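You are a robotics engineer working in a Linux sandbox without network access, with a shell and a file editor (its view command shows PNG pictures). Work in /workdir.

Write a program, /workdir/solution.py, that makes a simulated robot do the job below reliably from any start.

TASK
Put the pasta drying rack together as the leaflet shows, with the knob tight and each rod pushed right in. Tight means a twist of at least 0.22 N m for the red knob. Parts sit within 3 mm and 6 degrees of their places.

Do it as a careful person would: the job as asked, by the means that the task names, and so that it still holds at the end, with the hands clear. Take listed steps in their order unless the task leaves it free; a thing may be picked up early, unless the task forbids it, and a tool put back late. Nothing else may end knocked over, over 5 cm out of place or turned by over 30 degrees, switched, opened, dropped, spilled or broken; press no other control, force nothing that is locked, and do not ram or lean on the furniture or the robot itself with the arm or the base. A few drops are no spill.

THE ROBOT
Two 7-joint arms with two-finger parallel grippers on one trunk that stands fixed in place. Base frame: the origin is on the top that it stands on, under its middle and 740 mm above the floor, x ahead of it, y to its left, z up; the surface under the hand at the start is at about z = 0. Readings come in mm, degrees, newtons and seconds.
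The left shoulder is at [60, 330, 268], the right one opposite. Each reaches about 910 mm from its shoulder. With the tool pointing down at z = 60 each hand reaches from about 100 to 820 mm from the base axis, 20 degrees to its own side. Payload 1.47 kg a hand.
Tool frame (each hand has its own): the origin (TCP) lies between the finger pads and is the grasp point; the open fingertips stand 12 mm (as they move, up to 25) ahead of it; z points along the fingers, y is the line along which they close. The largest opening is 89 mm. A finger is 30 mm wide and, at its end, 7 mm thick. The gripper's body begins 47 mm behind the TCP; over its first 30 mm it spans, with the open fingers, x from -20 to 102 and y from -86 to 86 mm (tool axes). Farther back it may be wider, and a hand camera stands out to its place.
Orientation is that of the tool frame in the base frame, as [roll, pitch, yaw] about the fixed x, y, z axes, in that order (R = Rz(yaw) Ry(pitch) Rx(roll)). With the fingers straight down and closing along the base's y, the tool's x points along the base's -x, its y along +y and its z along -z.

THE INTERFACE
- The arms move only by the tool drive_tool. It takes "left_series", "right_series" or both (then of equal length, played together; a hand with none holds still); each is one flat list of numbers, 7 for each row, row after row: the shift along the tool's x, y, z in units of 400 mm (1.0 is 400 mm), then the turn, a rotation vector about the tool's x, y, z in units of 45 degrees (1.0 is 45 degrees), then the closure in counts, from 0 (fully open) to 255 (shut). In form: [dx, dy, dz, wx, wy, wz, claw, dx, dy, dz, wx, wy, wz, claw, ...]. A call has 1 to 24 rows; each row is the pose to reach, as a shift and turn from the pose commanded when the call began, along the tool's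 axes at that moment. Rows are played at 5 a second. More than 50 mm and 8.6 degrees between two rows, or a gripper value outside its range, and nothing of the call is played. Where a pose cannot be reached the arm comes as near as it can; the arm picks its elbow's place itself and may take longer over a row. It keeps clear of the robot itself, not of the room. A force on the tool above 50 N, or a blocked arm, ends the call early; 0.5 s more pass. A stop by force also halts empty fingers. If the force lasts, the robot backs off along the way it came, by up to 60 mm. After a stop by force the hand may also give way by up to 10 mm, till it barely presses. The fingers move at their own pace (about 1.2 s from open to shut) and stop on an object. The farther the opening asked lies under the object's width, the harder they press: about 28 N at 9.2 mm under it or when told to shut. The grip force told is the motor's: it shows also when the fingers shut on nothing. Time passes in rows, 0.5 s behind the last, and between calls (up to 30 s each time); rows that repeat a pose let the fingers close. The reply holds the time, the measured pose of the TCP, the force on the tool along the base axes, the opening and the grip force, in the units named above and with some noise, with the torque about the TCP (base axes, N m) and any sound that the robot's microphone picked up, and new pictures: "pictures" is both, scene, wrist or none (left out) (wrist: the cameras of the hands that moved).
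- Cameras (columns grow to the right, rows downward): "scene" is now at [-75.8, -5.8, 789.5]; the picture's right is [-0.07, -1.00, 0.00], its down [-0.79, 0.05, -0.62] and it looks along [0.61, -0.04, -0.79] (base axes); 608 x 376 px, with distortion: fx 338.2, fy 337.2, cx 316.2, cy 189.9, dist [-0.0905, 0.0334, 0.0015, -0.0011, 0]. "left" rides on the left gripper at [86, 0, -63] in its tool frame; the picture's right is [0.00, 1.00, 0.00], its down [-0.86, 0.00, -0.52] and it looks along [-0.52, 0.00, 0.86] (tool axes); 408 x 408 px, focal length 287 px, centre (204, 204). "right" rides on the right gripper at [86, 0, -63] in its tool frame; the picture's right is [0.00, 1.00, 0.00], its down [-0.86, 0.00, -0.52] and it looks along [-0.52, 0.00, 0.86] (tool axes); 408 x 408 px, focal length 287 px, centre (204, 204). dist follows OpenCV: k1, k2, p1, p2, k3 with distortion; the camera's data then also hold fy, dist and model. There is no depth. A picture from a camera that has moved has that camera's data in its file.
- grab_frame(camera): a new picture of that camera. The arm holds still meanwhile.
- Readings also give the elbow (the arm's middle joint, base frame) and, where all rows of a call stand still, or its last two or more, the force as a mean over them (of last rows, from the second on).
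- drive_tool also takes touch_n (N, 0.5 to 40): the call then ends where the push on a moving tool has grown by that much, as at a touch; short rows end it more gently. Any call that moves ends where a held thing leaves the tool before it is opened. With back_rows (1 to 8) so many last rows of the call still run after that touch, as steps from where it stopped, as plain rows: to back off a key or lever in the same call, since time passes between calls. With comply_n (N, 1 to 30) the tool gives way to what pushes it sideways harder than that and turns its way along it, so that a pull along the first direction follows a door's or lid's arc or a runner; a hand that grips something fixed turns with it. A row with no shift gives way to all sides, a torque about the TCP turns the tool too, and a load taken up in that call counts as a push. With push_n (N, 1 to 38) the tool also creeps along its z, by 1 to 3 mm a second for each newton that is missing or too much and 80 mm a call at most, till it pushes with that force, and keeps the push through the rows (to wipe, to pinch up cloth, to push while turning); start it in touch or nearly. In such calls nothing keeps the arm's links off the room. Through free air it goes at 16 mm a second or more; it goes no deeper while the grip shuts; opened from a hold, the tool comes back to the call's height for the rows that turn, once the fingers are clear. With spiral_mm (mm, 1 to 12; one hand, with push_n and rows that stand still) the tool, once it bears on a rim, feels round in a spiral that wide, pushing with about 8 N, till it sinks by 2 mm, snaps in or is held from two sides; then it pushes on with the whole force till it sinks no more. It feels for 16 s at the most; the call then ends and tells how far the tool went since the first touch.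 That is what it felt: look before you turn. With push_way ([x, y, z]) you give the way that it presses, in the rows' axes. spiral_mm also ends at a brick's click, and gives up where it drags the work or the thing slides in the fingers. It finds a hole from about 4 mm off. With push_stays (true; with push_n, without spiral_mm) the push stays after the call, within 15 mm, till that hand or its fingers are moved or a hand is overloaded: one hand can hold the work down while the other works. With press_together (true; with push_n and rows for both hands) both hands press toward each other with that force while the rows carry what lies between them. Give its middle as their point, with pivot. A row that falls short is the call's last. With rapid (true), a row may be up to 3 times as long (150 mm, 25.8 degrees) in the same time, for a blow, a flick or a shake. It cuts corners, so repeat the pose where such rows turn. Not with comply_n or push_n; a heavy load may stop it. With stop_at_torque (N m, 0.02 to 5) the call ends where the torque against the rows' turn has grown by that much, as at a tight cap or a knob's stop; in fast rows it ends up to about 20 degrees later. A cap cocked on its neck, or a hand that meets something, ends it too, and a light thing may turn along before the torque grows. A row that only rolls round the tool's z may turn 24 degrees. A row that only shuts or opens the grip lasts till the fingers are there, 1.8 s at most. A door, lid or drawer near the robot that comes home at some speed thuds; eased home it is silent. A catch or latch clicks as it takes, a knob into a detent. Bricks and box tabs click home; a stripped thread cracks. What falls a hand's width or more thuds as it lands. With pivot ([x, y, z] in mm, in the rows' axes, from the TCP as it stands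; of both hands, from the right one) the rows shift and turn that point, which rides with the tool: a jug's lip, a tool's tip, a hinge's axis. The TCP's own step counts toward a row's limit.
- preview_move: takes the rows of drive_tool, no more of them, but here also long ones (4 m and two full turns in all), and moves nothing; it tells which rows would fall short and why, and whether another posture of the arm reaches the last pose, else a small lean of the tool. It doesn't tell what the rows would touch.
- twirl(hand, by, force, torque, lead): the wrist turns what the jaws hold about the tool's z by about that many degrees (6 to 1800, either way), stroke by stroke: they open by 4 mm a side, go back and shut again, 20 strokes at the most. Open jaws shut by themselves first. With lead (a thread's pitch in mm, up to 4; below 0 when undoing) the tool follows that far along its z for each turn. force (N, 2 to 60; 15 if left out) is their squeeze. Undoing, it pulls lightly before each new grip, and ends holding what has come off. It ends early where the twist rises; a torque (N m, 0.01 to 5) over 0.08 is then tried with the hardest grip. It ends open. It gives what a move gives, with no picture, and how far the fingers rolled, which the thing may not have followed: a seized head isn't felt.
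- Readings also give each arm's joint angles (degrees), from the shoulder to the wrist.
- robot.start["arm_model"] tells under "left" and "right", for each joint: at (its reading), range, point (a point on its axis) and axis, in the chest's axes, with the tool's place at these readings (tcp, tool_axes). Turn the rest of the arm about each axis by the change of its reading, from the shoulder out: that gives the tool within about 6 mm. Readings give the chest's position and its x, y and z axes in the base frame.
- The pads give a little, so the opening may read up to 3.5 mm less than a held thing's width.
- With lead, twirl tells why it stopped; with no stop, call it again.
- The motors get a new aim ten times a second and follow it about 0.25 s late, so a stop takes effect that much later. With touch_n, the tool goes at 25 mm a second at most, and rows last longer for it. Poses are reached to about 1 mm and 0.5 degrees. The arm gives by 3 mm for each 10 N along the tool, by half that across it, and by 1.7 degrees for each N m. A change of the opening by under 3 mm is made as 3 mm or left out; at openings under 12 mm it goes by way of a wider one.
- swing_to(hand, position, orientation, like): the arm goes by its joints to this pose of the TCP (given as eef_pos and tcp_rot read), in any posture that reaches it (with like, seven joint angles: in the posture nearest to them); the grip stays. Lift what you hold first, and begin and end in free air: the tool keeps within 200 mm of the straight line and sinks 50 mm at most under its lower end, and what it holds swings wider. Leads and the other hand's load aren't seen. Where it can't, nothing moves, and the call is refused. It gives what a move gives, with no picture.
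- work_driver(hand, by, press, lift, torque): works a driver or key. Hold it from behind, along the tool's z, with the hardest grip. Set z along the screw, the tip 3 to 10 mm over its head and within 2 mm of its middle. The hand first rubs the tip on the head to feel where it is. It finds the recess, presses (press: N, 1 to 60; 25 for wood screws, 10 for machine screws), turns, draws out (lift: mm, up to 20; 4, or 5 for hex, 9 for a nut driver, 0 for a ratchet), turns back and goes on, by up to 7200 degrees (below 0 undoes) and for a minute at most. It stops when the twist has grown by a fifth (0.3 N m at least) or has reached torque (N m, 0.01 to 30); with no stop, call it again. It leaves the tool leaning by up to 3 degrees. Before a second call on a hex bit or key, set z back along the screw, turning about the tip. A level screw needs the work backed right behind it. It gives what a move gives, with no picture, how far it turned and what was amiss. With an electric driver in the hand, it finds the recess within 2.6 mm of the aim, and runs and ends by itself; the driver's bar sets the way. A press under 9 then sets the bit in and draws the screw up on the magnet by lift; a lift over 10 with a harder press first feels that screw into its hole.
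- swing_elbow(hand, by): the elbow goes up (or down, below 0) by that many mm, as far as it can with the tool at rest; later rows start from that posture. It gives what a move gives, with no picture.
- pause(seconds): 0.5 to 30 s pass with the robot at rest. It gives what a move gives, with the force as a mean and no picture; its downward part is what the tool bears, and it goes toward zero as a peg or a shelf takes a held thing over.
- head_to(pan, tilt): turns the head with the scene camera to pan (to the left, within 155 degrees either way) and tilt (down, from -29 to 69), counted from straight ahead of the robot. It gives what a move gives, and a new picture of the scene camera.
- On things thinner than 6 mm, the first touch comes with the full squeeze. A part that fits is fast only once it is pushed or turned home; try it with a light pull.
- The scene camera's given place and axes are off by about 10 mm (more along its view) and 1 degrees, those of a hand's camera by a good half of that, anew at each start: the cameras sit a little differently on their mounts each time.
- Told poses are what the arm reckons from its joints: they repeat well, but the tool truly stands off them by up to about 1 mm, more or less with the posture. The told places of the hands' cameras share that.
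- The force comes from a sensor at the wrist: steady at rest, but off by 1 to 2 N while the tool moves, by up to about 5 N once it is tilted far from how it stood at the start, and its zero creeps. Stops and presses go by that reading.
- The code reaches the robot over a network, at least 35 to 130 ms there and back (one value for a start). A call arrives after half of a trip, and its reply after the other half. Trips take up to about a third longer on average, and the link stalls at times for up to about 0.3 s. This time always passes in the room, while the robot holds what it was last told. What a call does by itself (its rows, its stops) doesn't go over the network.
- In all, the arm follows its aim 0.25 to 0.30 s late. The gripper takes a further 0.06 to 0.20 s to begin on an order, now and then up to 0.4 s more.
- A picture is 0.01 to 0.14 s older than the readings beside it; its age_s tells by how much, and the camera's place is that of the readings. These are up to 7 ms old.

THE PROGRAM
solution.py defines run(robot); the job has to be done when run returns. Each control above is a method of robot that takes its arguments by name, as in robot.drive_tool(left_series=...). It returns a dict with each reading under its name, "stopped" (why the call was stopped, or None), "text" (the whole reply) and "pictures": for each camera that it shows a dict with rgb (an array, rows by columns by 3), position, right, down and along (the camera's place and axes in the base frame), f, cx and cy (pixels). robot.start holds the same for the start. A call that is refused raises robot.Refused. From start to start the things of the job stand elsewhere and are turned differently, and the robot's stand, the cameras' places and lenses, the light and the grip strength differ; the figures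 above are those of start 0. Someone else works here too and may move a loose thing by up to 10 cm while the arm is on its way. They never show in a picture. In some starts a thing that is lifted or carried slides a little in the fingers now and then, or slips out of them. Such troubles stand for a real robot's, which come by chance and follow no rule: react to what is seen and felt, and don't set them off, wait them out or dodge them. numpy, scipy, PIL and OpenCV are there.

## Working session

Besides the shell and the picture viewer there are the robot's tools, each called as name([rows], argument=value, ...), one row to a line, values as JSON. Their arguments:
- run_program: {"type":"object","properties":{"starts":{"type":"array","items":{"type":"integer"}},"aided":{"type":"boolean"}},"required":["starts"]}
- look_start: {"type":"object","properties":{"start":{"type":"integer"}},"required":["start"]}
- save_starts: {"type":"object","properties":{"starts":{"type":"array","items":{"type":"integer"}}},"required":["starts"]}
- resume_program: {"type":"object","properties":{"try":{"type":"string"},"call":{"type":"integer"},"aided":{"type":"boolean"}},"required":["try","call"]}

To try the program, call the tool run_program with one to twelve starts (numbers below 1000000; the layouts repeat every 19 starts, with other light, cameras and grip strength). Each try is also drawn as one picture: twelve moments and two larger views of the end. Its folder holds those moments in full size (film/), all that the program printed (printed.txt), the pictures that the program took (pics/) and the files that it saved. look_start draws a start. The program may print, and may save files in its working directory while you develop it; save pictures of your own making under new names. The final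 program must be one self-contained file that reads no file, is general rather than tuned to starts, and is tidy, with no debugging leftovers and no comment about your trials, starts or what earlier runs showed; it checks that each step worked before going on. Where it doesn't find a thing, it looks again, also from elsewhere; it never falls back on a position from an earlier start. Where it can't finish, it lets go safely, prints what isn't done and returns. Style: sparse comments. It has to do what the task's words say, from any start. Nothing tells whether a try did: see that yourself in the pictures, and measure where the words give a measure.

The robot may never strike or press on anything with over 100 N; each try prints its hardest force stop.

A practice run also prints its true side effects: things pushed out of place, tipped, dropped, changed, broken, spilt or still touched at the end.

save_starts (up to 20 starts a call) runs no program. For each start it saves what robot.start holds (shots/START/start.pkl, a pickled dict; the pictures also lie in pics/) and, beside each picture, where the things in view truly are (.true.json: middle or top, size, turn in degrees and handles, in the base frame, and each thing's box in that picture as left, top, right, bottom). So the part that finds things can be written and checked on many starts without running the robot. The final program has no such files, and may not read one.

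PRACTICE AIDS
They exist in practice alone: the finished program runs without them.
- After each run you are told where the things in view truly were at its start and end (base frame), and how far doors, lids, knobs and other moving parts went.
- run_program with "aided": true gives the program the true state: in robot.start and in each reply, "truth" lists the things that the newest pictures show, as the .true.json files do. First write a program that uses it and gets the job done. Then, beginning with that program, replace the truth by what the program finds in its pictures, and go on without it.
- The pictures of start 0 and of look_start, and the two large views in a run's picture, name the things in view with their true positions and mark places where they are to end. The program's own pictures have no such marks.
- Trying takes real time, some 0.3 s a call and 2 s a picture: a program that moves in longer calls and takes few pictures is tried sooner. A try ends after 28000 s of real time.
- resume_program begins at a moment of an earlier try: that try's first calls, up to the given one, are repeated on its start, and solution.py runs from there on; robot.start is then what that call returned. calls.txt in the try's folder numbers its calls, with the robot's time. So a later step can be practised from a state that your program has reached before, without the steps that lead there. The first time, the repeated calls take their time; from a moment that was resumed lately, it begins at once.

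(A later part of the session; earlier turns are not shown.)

```bash
cd /workdir && cat src/e_arm.py
```

```text
# ---------------------------------------------------------------- the arms

OPEN = 88.8
HAND_CAMERA = shift(86.2, 0, -63.5) @ turn(EY, -31.2) @ turn(EZ, 90)
HAND_LENS = {'f': 287.0, 'cx': 204, 'cy': 204, 'rgb': np.empty((408, 408, 0))}


def gripper_balls(width, closing_to=None):
    """Balls (x, y, z, radius) in the tool frame. The fingertips advance as they close."""
    tip, balls = finger_tip(width if closing_to is None else closing_to), []
    for k in (1, -1):
        balls += [(x, k * (width / 2 + 3.5), tip - z, 4.5) for x in (-11, -4, 4, 11) for z in (4.5, 12)]
        balls += [(x, k * (width / 2 + 7), tip - z, 8) for x in (-7.5, 7.5) for z in (21, 33)]
        balls += [(0, k * (width / 2 + 14), tip - 52, 17)]
    balls += [(0, k * (width / 2 + 20), -68, 22) for k in (1, -1)] + [(0, y, -69, 22) for y in (-18, 0, 18)]
    return np.array(balls + [(0, -14, -108, 42), (0, 14, -108, 42), (0, 0, -145, 42), (86, 0, -74, 24), (64, 0, -104, 18)])


class Arm:
    def __init__(self, cell, hand):
        self.cell, self.hand = cell, hand
        self.chain = Chain(cell.state, hand)
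        self.claw, self.trail = 0, []

    def read(self, name):
        return np.array(self.cell.state[f'{self.hand}_{name}'], float)

    @property
    def T(self):
        return pose(Rotation.from_euler('xyz', self.read('tcp_rot'), degrees=True).as_matrix(), self.read('eef_pos'))

    @property
    def q(self):
        return self.read('joint angles')

    @property
    def width(self):
        return float(self.read('width'))

    @property
    def force(self):
        return self.read('contact_force')

    @property
    def other(self):
        return self.cell.arms[HANDS[self.hand == 'left']]

    @property
    def load(self):
        return next((b for b in self.cell.bodies if b.hand == self.hand), None)

    # -------- room to move

    def balls(self, q, tool=None):
        """Centres (posture, ball, xyz) and radii of the arm and of the balls that its tool carries."""
        L = self.chain.links(q)
        links = L[:, self.chain.balls[:, 0].astype(int)]
        arm = np.einsum('nkij,kj->nki', links[..., :3, :3], self.chain.balls[:, 1:4]) + links[..., :3, 3]
        tool = gripper_balls(self.width) if tool is None else tool
        T = L[:, 6] @ self.chain.tool
        hand = tool[:, :3] @ T[:, :3, :3].transpose(0, 2, 1) + T[:, None, :3, 3]
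        return np.concatenate([arm, hand], 1), np.r_[self.chain.balls[:, 4], tool[:, 3]]

    def laden(self):
        """The balls of the gripper and of what it holds."""
        tool = gripper_balls(self.width)
        if self.load is None:
            return tool
        points = apply(self.load.T, self.load.shape.skin)
        points = points[np.unique(np.round(points / 9), axis=0, return_index=True)[1]]
        return np.r_[tool, np.c_[points, np.full(len(points), 2.0)]]

    def room(self, tool=None, skip=(), other=None, floor=0.0):
        """A function that gives each posture's least distance from the things, the table and the other arm.

        The other arm counts in the postures `other`; by default, as it stands."""
        tools, tool = self.cell.tools, self.laden() if tool is None else tool
        things = [b for b in self.cell.bodies if b.hand != self.hand and b not in skip and not (b.hand and other is not None)]
        tree = cKDTree(np.concatenate([apply(b.at(tools), b.shape.skin) for b in things] + [FIXTURES]))
        far = np.array([[0, 0, 1e4, 0]])
        for q in [self.other.q] if other is None else other:
            centres, radii = self.other.balls(q, None if self.other.load in skip else self.other.laden())
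            far = np.r_[far, np.c_[centres[0], radii]]

        def clearance(q):
            centres, radii = self.balls(q, tool)
            radii[:len(self.chain.balls)] += 10
            free = np.minimum(tree.query(centres, distance_upper_bound=120)[0], centres[..., 2] - floor) - radii
            robot = np.array([(cdist(c, far[:, :3]) - far[:, 3]).min(1) for c in centres]) - radii
            return np.minimum(np.minimum(free, robot - 12).min(1), 50)
        return clearance

    def seeds(self, T):
        chain = self.chain
        aim = -chain.side * heading(T[:3, 3] - 200 * T[:3, 2] - chain.shoulder)
        shapes = [(0, 15, 0), (70, -25, -60), (120, -45, -95), (-25, 35, 30), (25, 30, -35)]
        if self.cell.dither:
            shapes += [(a, -60 if abs(a) > 90 else 30, -a) for a in self.cell.rng.uniform(-175, 175, 8)]
        return np.array([self.q] + [(aim + a, b, c, 105, 0, 70, 0) for a, b, c in shapes])

    def postures(self, routes, costs, clearance, margin=8.0, travel=1.0):
        """For routes (lists of tool poses) the postures that follow them: (cost, route number, postures), best first."""
        routes = np.array(routes)
        q = np.concatenate([self.seeds(route[0]) for route in routes])
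        number = np.repeat(np.arange(len(routes)), len(q) // len(routes))
        q = self.chain.solve(routes[number, 0], q, 14, True)[0]
        track, free = np.zeros((len(q), 0, 7)), np.full(len(q), 50.0)
        for k in range(routes.shape[1]):
            q, good = self.chain.solve(routes[number, k], q, 14)
            good &= self.chain.slack(q) > 7
            if good.any():
                free[good] = np.minimum(free[good], clearance(q[good]))
            good &= free > margin
            track = np.concatenate([track, q[:, None]], 1)[good]
            q, number, free = q[good], number[good], free[good]
            if not good.any():
                return []
        strain = self.chain.strain(track.reshape(-1, 7)).reshape(len(q), -1).max(1)
        costs = costs + self.cell.rng.uniform(0, self.cell.dither, len(routes))
        cost = costs[number] + strain + 6 / (free - margin + 3)
        wrist = routes[number, 0] @ [0, 0, -200, 1]
        cost += np.maximum(80 - self.chain.side * wrist[:, 1], 0) / 60
        cost += travel * np.linalg.norm((track[:, 0] - self.q) * JOINT_WEIGHT, axis=1) / 150
        return [(cost[k], number[k], track[k]) for k in np.argsort(cost)]

    def path(self, goal, clearance, effort):
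        """Postures that lead to the goal by straight swings of the joints, or None. Grows a tree from each end."""
        ends = np.array([self.q, goal])
        end_room = clearance(ends)

        def advance(a, b):
            centres = self.balls(np.linspace(a, b, 5))[0]
            q = np.linspace(a, b, int(np.linalg.norm(np.diff(centres, axis=0), axis=2).sum(0).max() / 10) + 3)
            away = np.linalg.norm((q[:, None] - ends) * JOINT_WEIGHT, axis=2)
            need = np.minimum((end_room - 1.5 + 0.5 * away).min(1), 22)
            for k in range(0, len(q), 16):
                blocked = clearance(q[k:k + 16]) < need[k:k + 16]
                if blocked.any():
                    return q[max(k + blocked.argmax() - 3, 0)]
            return b

        rng, hints = np.random.default_rng(effort), [goal]
        for back, up in ((0, 80), (0, 160), (100, 40), (80, 240)):
            for q, T in zip(ends, self.chain.tcp(ends)):
                raised, good = self.chain.solve(shift(*(back * unit((self.chain.shoulder - T[:3, 3]) * [1, 1, 0]) + up * EZ)) @ T, q)
                hints += list(raised[good])
        hints += self.trail[:-9:-1]
        trees = [[[ends[0]]], [[ends[1]]]]
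        for n in range(effort):
            tips = np.array([way[-1] for tree in trees for way in tree])
            target = hints[n // 2] if n < 2 * len(hints) else tips[rng.integers(len(tips))] + rng.normal(size=7) * rng.uniform(5, 40)
            target = np.clip(target, self.chain.low + 5, self.chain.high - 5)
            for tree in trees[::(-1) ** n]:
                way = min(tree, key=lambda w: np.linalg.norm((w[-1] - target) * JOINT_WEIGHT))
                target = advance(way[-1], target)
                tree.append(way + [target])
            if np.array_equal(trees[0][-1][-1], trees[1][-1][-1]):
                way, short = trees[0][-1] + trees[1][-1][::-1], []
                while len(way) > 1:
                    way = way[next(k for k in range(len(way) - 1, 0, -1) if k == 1 or np.array_equal(advance(way[0], way[k]), way[k])):]
                    short.append(way[0])
                return short
        return None

    # -------- moving

    def check_hold(self):
        part = self.load
        if part and abs(self.width - part.held_width + 1.5) > 4:
            part.T, part.hand = part.at(self.cell.tools), None
            raise self.cell.lose(part)

    def act(self, name, **arguments):
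        """Makes a move. Returns why it stopped short, if it did."""
        stopped = self.cell.call(name, **arguments)['stopped']
        self.check_hold()
        return stopped

    def swing(self, goal):
        """One straight swing of the joints, halved where the tool would stray too far for a single call."""
        places = self.chain.tcp(np.linspace(self.q, goal, 9))[:, :3, 3]
        stray = np.linalg.norm(places - np.linspace(places[0], places[-1], 9), axis=1).max()
        if stray > 130 or places[:, 2].min() < min(places[0, 2], places[-1, 2]) - 30:
            self.swing((self.q + goal) / 2)
            return self.swing(goal)
        self.trail.append(self.q)
        T = self.chain.tcp(goal)[0]
        angles = Rotation.from_matrix(T[:3, :3]).as_euler('xyz', degrees=True)
        stopped = self.act('swing_to', hand=self.hand, position=T[:3, 3].tolist(), orientation=angles.tolist(), like=goal.tolist())
        if stopped:
            raise Failed(f'the {self.hand} arm was stopped: {stopped}')

    def back_off(self):
        """Draws the tool straight out of a narrow place, by the way that leaves it most room."""
        clearance, T = self.room(floor=TRAY_Z), self.T
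        now = clearance(self.q[None])[0]
        if now > 22:
            return
        ways = [unit(EZ * up - T[:3, 2] * back) * length for length in (40, 80, 120) for up, back in ((1, 0), (1, 1), (0, 1))]
        q, good = self.chain.solve(np.array([shift(*(s * way)) @ T for way in ways for s in np.linspace(0.1, 1, 10)]), np.tile(self.q, (90, 1)))
        free = np.where(good, clearance(q), -99).reshape(len(ways), -1)
        worth = np.minimum(free[:, -1], 26) + 4 * np.minimum(free.min(1) - now + 1, 0) - np.linalg.norm(ways, axis=1) / 100
        if worth.max() > now:
            self.drive(shift(*ways[worth.argmax()]) @ T, 15)

    def follow(self, options):
        """Swings to the start of the best option that there is a way to. Returns that option."""
        if options:
            self.back_off()
        for option, effort in [(option, 70) for option in options[:4]] + [(option, 700) for option in options[:9:4]]:
            way = self.path(option[2][0], self.room(floor=TRAY_Z), effort)
            if way is not None:
                try:
                    for q in way:
                        self.swing(q)
                    return option
                except self.cell.robot.Refused:
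                    continue
        raise Failed(f'the {self.hand} arm finds no way')

    def go(self, poses, costs, margin=20.0, other=None):
        """Swings to the best of these tool poses."""
        return self.follow(self.postures([[T] for T in poses], costs, self.room(other=other), margin))

    def park(self):
        places = [self.chain.shoulder + (x, self.chain.side * y, z) for x, y, z in ((340, 90, 130), (380, 0, 200), (300, 170, 100))]
        if min(np.linalg.norm(self.T[:3, 3] - p) for p in places) > 20:
            poses = [from_above(*p, yaw) for p in places for yaw in range(0, 360, 45)]
            self.go(poses, np.arange(len(poses)) // 8)

    def make_room(self, options, tool=None):
        """Parks the other arm if it stands near the best option's postures."""
        if options and self.room(tool, self.cell.bodies, floor=-100)(options[0][2]).min() < 30:
            self.other.park()

    def row(self, goal):
        d = gap(inv(self.T) @ goal, np.eye(4))
        return np.r_[d[:3] / 400, d[3:] / 45]

    def series(self, rows):
        return {f'{self.hand}_series': [float(v) for row in rows for v in (*row, self.claw)]}

    def play(self, rows, **options):
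        return self.act('drive_tool', **self.series(rows), **options)

    def drive(self, goal, step=25.0, turn_step=7.0, **options):
        """Moves the tool straight to the goal."""
        for _ in range(12):
            distance, angle = apart(goal, self.T)
            n = int(max(distance / step, angle / turn_step)) + 1
            stopped = self.play(np.linspace(0, self.row(goal), n + 1)[1:25], **options)
            if stopped or n <= 24:
                return stopped
        return 'it does not get there'

    def slide(self, way, step=25.0, **options):
        return self.drive(shift(*way) @ self.T, step, **options)

    def settle(self, goal, back, point=(0, 0, 0), within=0.3):
        """Brings a point of the tool exactly to its place at the goal.

        The arm ignores steps under a millimetre, so each try comes in afresh from the side `back`."""
        if apart(goal, self.T)[0] > 15 or apart(goal, self.T)[1] > 4:
            self.drive(goal, 12, 4)
        for _ in range(5):
            miss = apply(goal, point) - apply(self.T, point)
            if np.linalg.norm(np.cross(miss, back)) < within and abs(miss @ back) < 1 and apart(goal, self.T)[1] < 0.6:
                break
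            self.play([self.row(shift(*3 * back) @ goal), self.row(goal)])

    def open_to(self, width):
        self.claw = int(round(np.clip(255 * (1 - width / OPEN), 0, 255)))
        self.play(np.zeros((2, 6)))

    def let_go(self, way=None):
        """Opens the fingers a little and draws them away, by default straight back."""
        part = self.load
        if part:
            part.T, part.hand = part.at(self.cell.tools), None
        self.open_to(self.width + 14)
        self.slide(-50 * self.T[:3, 2] if way is None else way, 10, touch_n=8)


JOINT_WEIGHT = np.array([1.0, 1.3, 0.8, 1.0, 0.6, 0.6, 0.35])
# In plan: the head's mast, and a fence before the wall and the sideboard at the table's right end.
FENCE = [(x, y) for x in (-60, 0, 60) for y in (-50, 50)] + [
    p for ends in (((-300, -430), (-70, -430)), ((-30, -470), (-30, -690)), ((-30, -690), (420, -690))) for p in np.linspace(*ends, 14)]
FIXTURES = np.array([(x, y, z) for x, y in FENCE for z in range(0, 900, 30)], float)


class Cell:
    """The robot, its last readings and what is known of the things. Dither varies the arms' choices on a retry."""

    def __init__(self, robot):
        self.robot, self.state, self.bodies = robot, dict(robot.start), []
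        self.arms = {hand: Arm(self, hand) for hand in HANDS}
        self.mounts = {hand: HAND_CAMERA for hand in HANDS}
        self.rng, self.dither = np.random.default_rng(0), 0.0

    def call(self, name, **arguments):
        reply = getattr(self.robot, name)(**arguments)
        self.state.update(reply)
        return reply

    @property
    def tools(self):
        return {hand: arm.T for hand, arm in self.arms.items()}

    def lose(self, part):
        """Notes that the part has to be looked for, and gives the exception that says so."""
        self.bodies.remove(part)
        return Failed(f'the {part.name} is not where it should be')

    def slide_both(self, ways, step, **options):
        """Shifts both tools at once (arm: way)."""
        n = min(int(max(np.linalg.norm(way) for way in ways.values()) / step) + 1, 24)
        for arm, way in ways.items():
            options.update(arm.series(np.linspace(0, arm.row(shift(*way) @ arm.T), n + 1)[1:]))
        return self.call('drive_tool', **options)['stopped']

    def screens(self, hand, tools, links=True):
        """What of the robot may hide things from this hand's camera: fingers, and balls for the rest."""
        balls = []
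        for arm in self.arms.values():
            if arm.hand != hand:
                gripper = gripper_balls(arm.width)
                centres, radii = arm.balls(arm.q, gripper[:0])
                balls += list(np.c_[centres[0], radii]) * links
                balls += [ball for ball in np.c_[apply(tools[arm.hand], gripper[:, :3]), gripper[:, 3]] if ball[3] > 17.5]
        return [(finger_shape(arm.width), tools[arm.hand]) for arm in self.arms.values()], balls

    def view(self, picture, hand=None):
        if hand:
            camera = self.tools[hand] @ self.mounts[hand]
        else:
            axes = Rotation.from_matrix(np.column_stack([picture[k] for k in ('right', 'down', 'along')]))
            camera = pose(axes.as_matrix(), picture['position'])
        return View(picture, camera, hand, self.tools, *self.screens(hand, self.tools))

    def look(self, camera):
        picture = self.call('grab_frame', camera=camera)['pictures'][camera]
        return self.view(picture, camera if camera in HANDS else None)


def gaze(target, distance, azimuth, tilt, roll=0.0):
    """The tool pose whose camera looks at the target, heading along azimuth and tilted up from straight down."""
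    camera = shift(*target) @ turn(EZ, azimuth) @ turn(EY, 180 - tilt) @ turn(EZ, 90 + roll) @ shift(z=-distance)
    return camera @ inv(HAND_CAMERA)


def from_above(x, y, z, yaw):
    """The tool pointing down, its camera looking towards the heading yaw."""
    return upright(x, y, z, yaw) @ turn(EY, 180)
```

```bash
cd /workdir && cat src/h_survey.py src/i_handle.py
```

```text
# ---------------------------------------------------------------- the survey

def around(azimuth):
    return [azimuth + d for d in (0, 20, -20, 45, -45)]


class Survey(Cell):
    """Finds the things on the table and calibrates the hands' cameras on them."""

    def __init__(self, robot):
        super().__init__(robot)
        self.parts = {part.name: part for part in make_parts()}
        self.rods = [part for part in self.parts.values() if part.name.startswith('rod')]
        self.leaflet, self.trays = Body('leaflet', leaflet_shape()), []

    @property
    def area(self):
        """Corners of the table's stretch in front of the leaflet."""
        return apply(self.leaflet.T, [(x, y, 0) for x in (-30, 490) for y in (-640, 640)])

    @property
    def ahead(self):
        return heading(self.leaflet.T[:3, 0])

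    def add(self, body):
        if body not in self.bodies:
            self.bodies.append(body)

    def look_at(self, arm, target, distance, azimuths, tilts):
        """A picture of the target from the first azimuth and tilt, or as near to them as the arm gets."""
        ways = [(a, t) for a in azimuths for t in tilts]
        costs = [abs(wrap(a - azimuths[0])) / 40 + abs(t - tilts[0]) / 15 for a, t in ways]
        options = arm.postures([[gaze(target, distance, a, t)] for a, t in ways], costs, arm.room(other=[]), 20)
        try:
            arm.make_room(options)
            arm.follow(options)
        except Failed:
            return []
        return [self.look(arm.hand)]

    def find_leaflet(self):
        for pan, tilt in ((0, 57), (0, 66), (-25, 57), (25, 57)):
            view = self.view(self.call('head_to', pan=pan, tilt=tilt)['pictures']['scene'])
            found = []
            for _, self.leaflet.T in Ground([view], [(-100, -500), (800, 500)], 8).scan(self.leaflet.shape, np.eye(4), 360, 4):
                found.append((locate([view], self.leaflet, (12, 12, 1, 0.1, 0.1, 2), [], [(8, 1)], 600), self.leaflet.T))
            score, self.leaflet.T = max(found, key=lambda f: f[0])
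            note('leaflet', round(score, 2), self.leaflet.T[:3, 3])  #DEV
            if score > 0.6:
                return self.add(self.leaflet)
        raise Failed('the leaflet was not found')

    def measure_leaflet(self):
        """The upper arms pass close over the leaflet's stand, so a hand's camera tells where exactly it is."""
        middle, rough = apply(self.leaflet.T, (-77, 0, 134)), self.leaflet.T
        views = self.look_at(self.arms['left'], middle, 400, around(self.ahead + 180), (35, 20, 50))
        score = locate(views, self.leaflet, (12, 12, 0.5, 0.1, 0.1, 1.2), [], tries=3000)
        note(f'leaflet close {score:.2f}', gap(self.leaflet.T, rough))  #DEV
        if score < 0.5:
            self.leaflet.T = rough

    def overview(self, arm, across, from_behind):
        target = apply(self.leaflet.T, (260 if from_behind else 210, across, 0))
        tilts = (8, 20, -5, -20) if from_behind else (15, 30, 45)
        return self.look_at(arm, target, 400, around(self.ahead + 180 * from_behind), tilts)

    def calibrate(self, views):
        """Takes pictures of the notched foot from several sides and corrects the cameras' mounts by them."""
        foot, close = self.parts['notched foot'], []
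        for view in views[::-1]:
            if search(foot, [view], Ground([view], self.area, 3, [self.leaflet]), [self.leaflet], (6, 0.5), 3):
                break
        else:
            return None
        self.add(foot)
        for arm in self.arms.values():
            for distance, azimuth, tilts in ((300, 0, (30, 45)), (220, 90, (45, 30, 55)), (270, 180, (30, 15, 45, 0))):
                close += self.look_at(arm, foot.T[:3, 3], distance, around(self.ahead - arm.chain.side * azimuth), tilts)
        rough, starts = foot.T, []
        for view in close:
            foot.T = rough
            locate([view], foot, (7, 7, 5, 0.5, 0.5, 1), self.bodies, tries=2000)
            starts.append(rough @ inv(foot.T) @ view.camera)
        foot.T, mounts = rough, dict(self.mounts)
        flat = {foot: upright(*rough[:2, 3], 0, heading(rough[:3, 0]))}
        fit(close, {foot: (8, 8, 0.7, 0.1, 0.1, 3)}, self.bodies, [(0.4, 0.08)] * len(close), (3, 2, 2, 2), flat, mounts, starts)
        good = [view.hand for view in close if support([view], foot, self.bodies).share > 0.45]
        note('calibration', [round(support([view], foot, self.bodies).share, 2) for view in close])  #DEV
        if len(good) < len(close) or min(good.count(hand) for hand in HANDS) < 2:
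            return None
        self.mounts = mounts
        for view in views:
            view.camera = view.tools[view.hand] @ mounts[view.hand]
        return close

    def find_trays(self, views):
        found = []
        for _, T in Ground(views, self.area, 6, [self.leaflet]).scan(tray_shape(), np.eye(4), 180, 5):
            tray = Body('tray', tray_shape(), T)
            found.append((locate(views, tray, (5, 5, 0.5, 0.1, 0.1, 1.5), [self.leaflet], tries=400), tray))
        self.trays = [tray for score, tray in sorted(found, key=lambda f: -f[0])[:2] if score > 0.65]
        self.bodies += self.trays

    def find_row(self, views):
        """Finds the rods' rails, then a rod in each of their slots."""
        row = Body('row', row_shape())
        row.T = Ground(views, self.area, 4, [self.leaflet]).scan(row.shape, np.eye(4), 180, 1)[0][1]
        if locate(views, row, (4, 4, 0.5, 0.1, 0.1, 1), [], tries=400) < 0.4:
            return
        slots = []
        for y in np.r_[ROD_ROW[0] - 38, ROD_ROW, ROD_ROW[-1] + 38]:
            rod = Body('rod', self.rods[0].shape, row.T @ shift(0, y, 27) @ turn(EY, 90))
            near = best_views(views, rod, self.bodies, 3)
            slots.append((locate(near, rod, (3, 3, 0.5, 0.3, 0.3, 0.7), self.bodies, tries=300), rod.T))
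        first = int(np.argmax([sum(score for score, _ in slots[k:k + 8]) for k in range(3)]))
        note('slots', [round(score, 2) for score, _ in slots])  #DEV
        self.add(Body('rails', props_shape((-42, 42), 4.5, 145, 29), row.T @ shift(y=38 * (first - 1))))
        for rod, (score, T) in zip(self.rods, slots[first:]):
            if score > 0.45:
                rod.T = T
                self.add(rod)

    def find_parts(self, views):
        grounds = {cell: Ground(views, self.area, cell, [self.leaflet], self.trays) for cell in (2, 3)}
        for part in self.parts.values():
            if part not in self.bodies and part not in self.rods:
                score = search(part, views, grounds[3 if part.shape.radius > 100 else 2], self.bodies)
                note(part.name, round(score, 2))  #DEV
                if score:
                    self.add(part)

    def add_props(self):
        """The cradle and the pedestal stay behind on the tray when their parts are taken."""
        post, washer = self.parts['post'], self.parts['washer']
        if post in self.bodies and post.T[2, 3] > 31:
            self.add(Body('cradle', props_shape((50, 133), 6, 21, 38), upright(*post.T[:2, 3], 0, heading(post.T[:3, 2]))))
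        if washer in self.bodies and washer.T[2, 3] > 15:
            self.add(Body('pedestal', props_shape((0,), 6, 6, 18), upright(*washer.T[:2, 3], 0)))

    def survey(self):
        self.bodies = []
        self.find_leaflet()
        views = [view for across in (300, 0) for arm in self.arms.values() for view in self.overview(arm, arm.chain.side * across, False)]
        for _ in range(3):
            close = self.calibrate(views)
            if close:
                break
            views += [view for arm in self.arms.values() for view in self.overview(arm, 0, False)]
        else:
            raise Failed('the cameras could not be calibrated on the notched foot')
        views += close + [view for arm in self.arms.values() for view in self.overview(arm, arm.chain.side * 300, True)]
        self.find_trays(views)
        self.find_row(views)
        self.find_parts(views)
        doubts = {body: (2, 2, 1.5, 1, 1, 1.5) for body in self.bodies if body in self.parts.values() and body not in self.rods}
        doubts.update({tray: (2, 2, 0.5, 0.05, 0.05, 0.5) for tray in self.trays})
        fit(views, doubts, self.bodies, [(0.4, 0.08)] * len(views), (2, 2), mounts=self.mounts)
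        self.add_props()
        self.measure_leaflet()

    def find_again(self, part):
        """Looks for a part round its last known place, then all over the table."""
        spots = [] if part.T is None else [apply(part.T, part.shape.middle) * [1, 1, 0]]
        spots += [apply(self.leaflet.T, (x, y, 0)) for x in (310, 110) for y in (-150, 150, -420, 420)]
        loose, views = [body for body in self.bodies if body.seat is None], []
        for spot in spots:
            arm = min(self.arms.values(), key=lambda a: np.linalg.norm(a.chain.shoulder - spot) + 500 * (a.load is not None))
            outward = heading(spot - arm.chain.shoulder)
            views += self.look_at(arm, spot, 330, around(outward), (20, 35, 50))
            views += self.look_at(arm, spot, 330, around(outward + 180), (15, 0, -15, -30))
            score = search(part, views, Ground(views, [spot - 260, spot + 260], 2, loose, self.trays), self.bodies)
            note(f'find {part.name} at', spot, f'{score:.2f}', *([part.T[:3, 3], part.T[:3, 2]] if score else []))  #DEV
            if score:
                return self.add(part)
        raise Failed(f'the {part.name} was not found')
# ---------------------------------------------------------------- taking and placing

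HOVER = 65.0
IN_HAND, SLID = (1.5, 0.5, 1.5, 1.0, 2.5, 1.5), (5, 0.7, 5, 1.5, 9, 2)
Way = namedtuple('Way', 'cost grasp track lying')


class Handler(Survey):
    """Takes parts, carries them and feels them into their places."""

    @property
    def rack(self):
        """The mounted parts but for the rods, each after its base."""
        return [part for part in self.parts.values() if part.seat is not None and part not in self.rods]

    def reach_costs(self, arm, part, grasps, seats, away):
        """For each grasp, the least cost of holding the part at one of the seats and away from it."""
        tools = [seat @ g.T for g in grasps for seat in seats]
        room = arm.room(gripper_balls(grasps[0].width + 8, grasps[0].width), [part], [])
        costs = np.full(len(grasps), np.inf)
        for cost, k, _ in arm.postures([[shift(*away) @ T, T] for T in tools], np.zeros(len(tools)), room, 1.0, 0)[::-1]:
            costs[k // len(seats)] = cost
        return costs

    def ways_to_take(self, arm, part, seats, away):
        """The ways of taking the part so that it can be brought to a seat, best first."""
        ways = []
        for kind in {(g.opening, g.width) for g in part.grasps}:
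            picks = [(g, part.T @ flip) for g in part.grasps for flip in part.flips]
            picks = [(g, T) for g, T in picks if (g.opening, g.width) == kind and (T @ g.T)[2, 2] < -0.3]
            if not picks:
                continue
            routes = [[T @ g.T @ shift(z=-HOVER), T @ g.T, shift(z=40) @ T @ g.T] for g, T in picks]
            options = arm.postures(routes, [g.cost for g, _ in picks], arm.room(gripper_balls(*kind), [part], []), 1.0, 0.5)
            numbers = list(dict.fromkeys(k for _, k, _ in options))[:40]
            if numbers:
                later = dict(zip(numbers, self.reach_costs(arm, part, [picks[k][0] for k in numbers], seats, away)))
                ways += [Way(cost + later[k], picks[k][0], track, picks[k][1]) for cost, k, track in options if later.get(k, np.inf) < np.inf]
        return sorted(ways, key=lambda way: way.cost)

    def take(self, choices, seats, away):
        """Picks up a part by the best of the choices (arm, part). Returns the arm."""
        for arm in self.arms.values():
            if arm.load:
                return arm
        plans = [(arm, part, self.ways_to_take(arm, part, seats, away)) for arm, part in choices]
        plans = [plan for plan in plans if plan[2]]
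        if not plans:
            raise Failed(f'the {choices[0][1].name} cannot be reached')
        arm, part, ways = min(plans, key=lambda p: p[2][0].cost + np.linalg.norm(p[0].chain.shoulder - p[1].T[:3, 3]) / 100)
        arm.make_room(ways)
        arm.open_to(ways[0].grasp.opening)
        way = arm.follow(ways)
        grasp, part.T = way.grasp, way.lying
        if grasp.opening != ways[0].grasp.opening:
            arm.open_to(grasp.opening)
        score = locate([self.look(arm.hand)], part, (1.5, 1.5, 0.6, 1, 1, 2), self.bodies, tries=600)
        note(f'take {part.name}: {arm.hand} cost {way.cost:.1f} w{grasp.width} tilt {180 - lean(arm.T):.0f} seen {score:.2f}', gap(part.T, way.lying))  #DEV
        if score < 0.5:
            raise self.lose(part)
        goal = part.T @ grasp.T
        arm.drive(goal @ shift(z=-45))
        if arm.drive(goal, 5, touch_n=5) and apart(arm.T, goal)[0] > 2.5:
            note('touched on the way', gap(arm.T, goal))  #DEV
            arm.drive(goal @ shift(z=-HOVER))
            raise self.lose(part)
        arm.open_to(0)
        part.origin, part.T, part.hand, part.held_width = part.T, inv(arm.T) @ part.T, arm.hand, grasp.width
        arm.check_hold()
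        arm.slide(40 * EZ, 10)
        self.see_load(arm, [self.look(arm.hand)])
        return arm

    def see_load(self, arm, views):
        """Finds the held part in the fingers, where it may have slid. Returns the share of its edges found."""
        part, before, found = arm.load, arm.load.T, []
        for doubt, tries, toll in ((IN_HAND, 1000, 0), (SLID, 5000, 0.05)):
            part.T = before
            found.append((locate(views, part, doubt, self.bodies, tries=tries) - toll, part.T))
        score, part.T = max(found, key=lambda f: f[0])
        note(f' width {arm.width} in hand {found[0][0]:.2f} {found[1][0]:.2f}', gap(part.T, before))  #DEV
        return score

    def bring(self, arm, seats, heights):
        """Carries the part to above the seat that suits the arm best. Returns that seat's number and the postures."""
        routes = [[shift(z=z) @ seat @ inv(arm.load.T) for z in heights] for seat in seats]
        room = arm.room(gripper_balls(arm.width + 8, arm.width), other=[])
        options = arm.postures(routes, np.zeros(len(routes)), room, -1.0)
        arm.make_room(options)
        return arm.follow(options)[1:]

    def put_down(self, arm, places):
        part = arm.load
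        place = places[self.bring(arm, places, (45, 3))[0]]
        self.see_load(arm, [self.look(arm.hand)])
        if not arm.drive(shift(z=12) @ place @ inv(part.T), 6, touch_n=5):
            arm.slide(-18 * EZ, 2, touch_n=3)
        note(' put down', gap(part.at(self.tools), place))  #DEV
        arm.let_go()

    def blurs(self, arm, poses, track, spot, axis, also=()):
        """For each pose of this arm: how unsure the offset of the other hand's load from the axis would be left.

        The pictures from that pose, from the poses in `also` and from the other hand count."""
        holder, across = arm.other, np.eye(3) - np.outer(axis, axis)
        groups = [holder.load], [b for b in self.rack if np.linalg.norm(apply(b.T, b.shape.middle) - spot) < b.shape.radius + 50]
        tools = {**self.tools, holder.hand: holder.chain.tcp(track[1])[0]}

        def sharpness(hand, T):
            sight = Sight(HAND_LENS, T @ HAND_CAMERA, hand, {**tools, hand: T}, *self.screens(hand, {**tools, hand: T}, False))
            return np.array([sum(sight.sharpness(b, self.bodies, spot) for b in group) for group in groups])

        known = sharpness(holder.hand, tools[holder.hand]) + sum(sharpness(arm.hand, T) for T in also) + 0.2 * np.eye(3)
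        return [np.trace(across @ np.linalg.inv(known + sharpness(arm.hand, T)).sum(0)) for T in poses]

    def watch(self, arm, spot, track, axis=EZ, also=()):
        """Brings this arm's camera to where it best shows the other's load at the spot."""
        ways = [(d, a, t, roll) for d in (180, 250) for a in range(0, 360, 20) for t in (12, 30, 50, 70, 85) for roll in (0, 180)]
        poses = [gaze(spot, *way) for way in ways]
        arm.open_to(OPEN)
        options = arm.postures([[T] for T in poses], np.zeros(len(ways)), arm.room(other=track), 10, 0.3)[:300]
        numbers = list({option[1] for option in options})
        blur = dict(zip(numbers, self.blurs(arm, [poses[k] for k in numbers], track, spot, axis, also)))
        _, k, _ = arm.follow(sorted(options, key=lambda option: option[0] + 4 * np.log(blur[option[1]])))
        note(f' watch {ways[k]} blur {np.sqrt(blur[k]):.2f}')  #DEV

    def both(self, arm):
        return [self.look(arm.hand), self.look(arm.other.hand)]

    def measure(self, views, extra=None):
        """Fits the rack, and any extra bodies (body: doubt), to the views. Returns the supports."""
        foot = self.rack[0]
        doubts = {**{part: part.play for part in self.rack}, **(extra or {})}
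        slacks = [(0.25, 0.08)] + [(1.0, 0.15)] * (len(views) - 1)
        before = {b: b.T for b in doubts}  #DEV
        found = fit(views, doubts, self.bodies, slacks, (4, 3, 2, 2), {foot: upright(*foot.T[:3, 3], heading(foot.T[:3, 0]))})
        shares, visible = np.array([found[part] for part in self.rack]).T
        note(f'   {shares @ visible / max(visible.sum(), 1):.2f}/{visible.sum():.0f}:', ' '.join(f'{b.name[:4]} {found[b].share:.2f}' for b in doubts), *[gap(b.T, before[b]) for b in (self.rack[-1], *(extra or ()))][:3])  #DEV
        if shares @ visible <= 0.42 * visible.sum():
            raise Failed('the rack is not where it was')
        return found

    def line_up(self, arm, goal, earlier=()):
        """Brings the held part to the pose that `goal` gives for the rack as last seen, looking again after each move."""
        part, score = arm.load, 0
        for _ in range(5):
            views = [*self.both(arm), *earlier]
            if support(views, part, self.bodies).share < max(score - 0.15, 0.3) or not score:
                if self.see_load(arm, views) < 0.3:
                    self.put_down(arm, [part.origin])
                    raise self.lose(part)
            score = self.measure(views, {part: IN_HAND})[part].share
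            if apart(goal(), part.at(self.tools))[0] < 1.8:
                break
            arm.drive(goal() @ inv(part.T), 10)

    def feel_in(self, arm, mouth, point, depth, fit_within, push):
        """Dabs the held part round the pose where it begins to engage, along its z, till it sinks in by the depth."""
        goal, out = mouth @ inv(arm.load.T), mouth[:3, 2]
        point = apply(arm.load.T, point)
        places = np.mgrid[-3:3.1:0.2, -3:3.1:0.2].reshape(2, -1).T @ mouth[:3, :2].T
        belief = 1 / (1 + (places ** 2).sum(1) / 1.5) ** 2
        near = np.exp(-((places[:, None] - places) ** 2).sum(2) / 0.4)
        scale = fit_within / 0.6
        for _ in range(7):
            arm.settle(shift(*(scale * places[(near @ belief).argmax()] + 3 * out)) @ goal, out, point, fit_within / 2)
            if not arm.slide(-(3 + depth) * out, 1.4, touch_n=push):
                return True
            missed = apply(arm.T, point) - apply(goal, point)
            note('  dab', missed, arm.force)  #DEV
            belief *= 1 - 0.9 * np.exp(-(np.cross(places - missed / scale, out) ** 2).sum(1) ** 2 / 0.2)
            arm.slide(max(3 - missed @ out, 3) * out)
        arm.slide(25 * out, 10)
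        return False

    def team_up(self, arm, options, holds, costs, skip, sweeps=(0,)):
        """The arm goes to its best option that leaves the other a hold on the rack. Its wrist may roll by the sweeps.

        Returns the option's number and postures, and the other arm's options."""
        aide, post, plans = arm.other, self.parts['post'], []
        routes = [[post.T @ g.T @ shift(z=-HOVER), post.T @ g.T] for g in holds]
        tool = gripper_balls(holds[0].opening, holds[0].width)
        for cost, k, track in options:
            if len(plans) < 8 and sum(plan[1] == k for plan in plans) < 2:
                taken = [q + sweep * np.eye(7)[6] for q in track for sweep in sweeps]
                helps = aide.postures(routes, costs, aide.room(tool, skip, taken), 5, 0.3)
                if helps:
                    plans.append((cost + helps[0][0], k, track, helps))
        plans.sort(key=lambda plan: plan[0])
        arm.make_room(plans)
        return arm.follow(plans)[1:]

    def take_hold(self, arm, options, holds, earlier):
        """Grips the rack by one of the holds. The earlier view helps to find it."""
        post = self.parts['post']
        arm.open_to(holds[0].opening)
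        hold = holds[arm.follow(options)[1]]
        note(' team', arm.other.T[:3, 2], 'aide', arm.T[:3, 2], f'{heading(arm.T[:3, 0]):.0f}')  #DEV
        self.measure([self.look(arm.hand), earlier])
        stopped = arm.drive(post.T @ hold.T, 5, touch_n=4)
        if not stopped:
            arm.settle(post.T @ hold.T, -arm.T[:3, 2], within=0.5)
            arm.open_to(0)
        note(' hold', stopped, arm.width, arm.force)  #DEV
        if stopped or abs(arm.width - hold.width) > 4:
            arm.let_go()
            raise Failed('the rack could not be held')

    # -------- after a mishap

    def view_rack(self):
        free = [arm for arm in self.arms.values() if not arm.load]
        spot, views = apply(self.rack[0].T, (0, 0, 150 if len(self.rack) > 2 else 20)), []
        for arm, aside in zip(free * 2, (50, 50 if len(free) > 1 else 125)):
            views += self.look_at(arm, spot, 320, around(self.ahead - arm.chain.side * aside), (55, 40, 70))
        return views

    def find_rack(self):
        """Looks at the rack from two sides, and searches for it if it has moved. Returns the views."""
        foot, old, views = self.rack[0], self.rack[0].T, self.view_rack()
        try:
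            self.measure(views)
        except Failed:
            foot.T = old
            self.find_again(foot)
            foot.T = min((foot.T @ spin for spin in spins(4)), key=lambda T: apart(T, old)[1])
            views = self.view_rack()
            self.measure(views)
        return views

    def find_part(self, part, views):
        """Looks for a lost part in or over the seat that it was meant for, and on the table."""
        last, best = part.T, (0.45, None)
        if part.aim and np.linalg.norm((last - part.aim[0].T @ part.aim[1])[:3, 3]) < part.aim[2] + 70:
            base, seat, run = part.aim
            for z in np.arange(0, run + 4, 8):
                part.T = base.T @ seat @ shift(z=z)
                score = locate(views, part, (2, 2, 3, 3, 3, 3 if part in self.rods else 25), self.bodies, [(1, 0.15)] * len(views), 2000)
                best = max(best, (score, part.T), key=lambda b: b[0])
            note(f'{part.name} on the rack {best[0]:.2f}', *([] if best[1] is None else [gap(best[1], base.T @ seat)]))  #DEV
        if best[0] < 0.68:
            try:
                part.T = last
                return self.find_again(part)
            except Failed:
                if best[1] is None:
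                    raise
        part.T = best[1]
        self.add(part)

    def recover(self):
        for arm in self.arms.values():
            if not arm.load and arm.claw == 255:
                arm.let_go()
        views = self.find_rack() if self.rack else []
        for part in self.parts.values():
            if part not in self.bodies:
                self.find_part(part, views)
```

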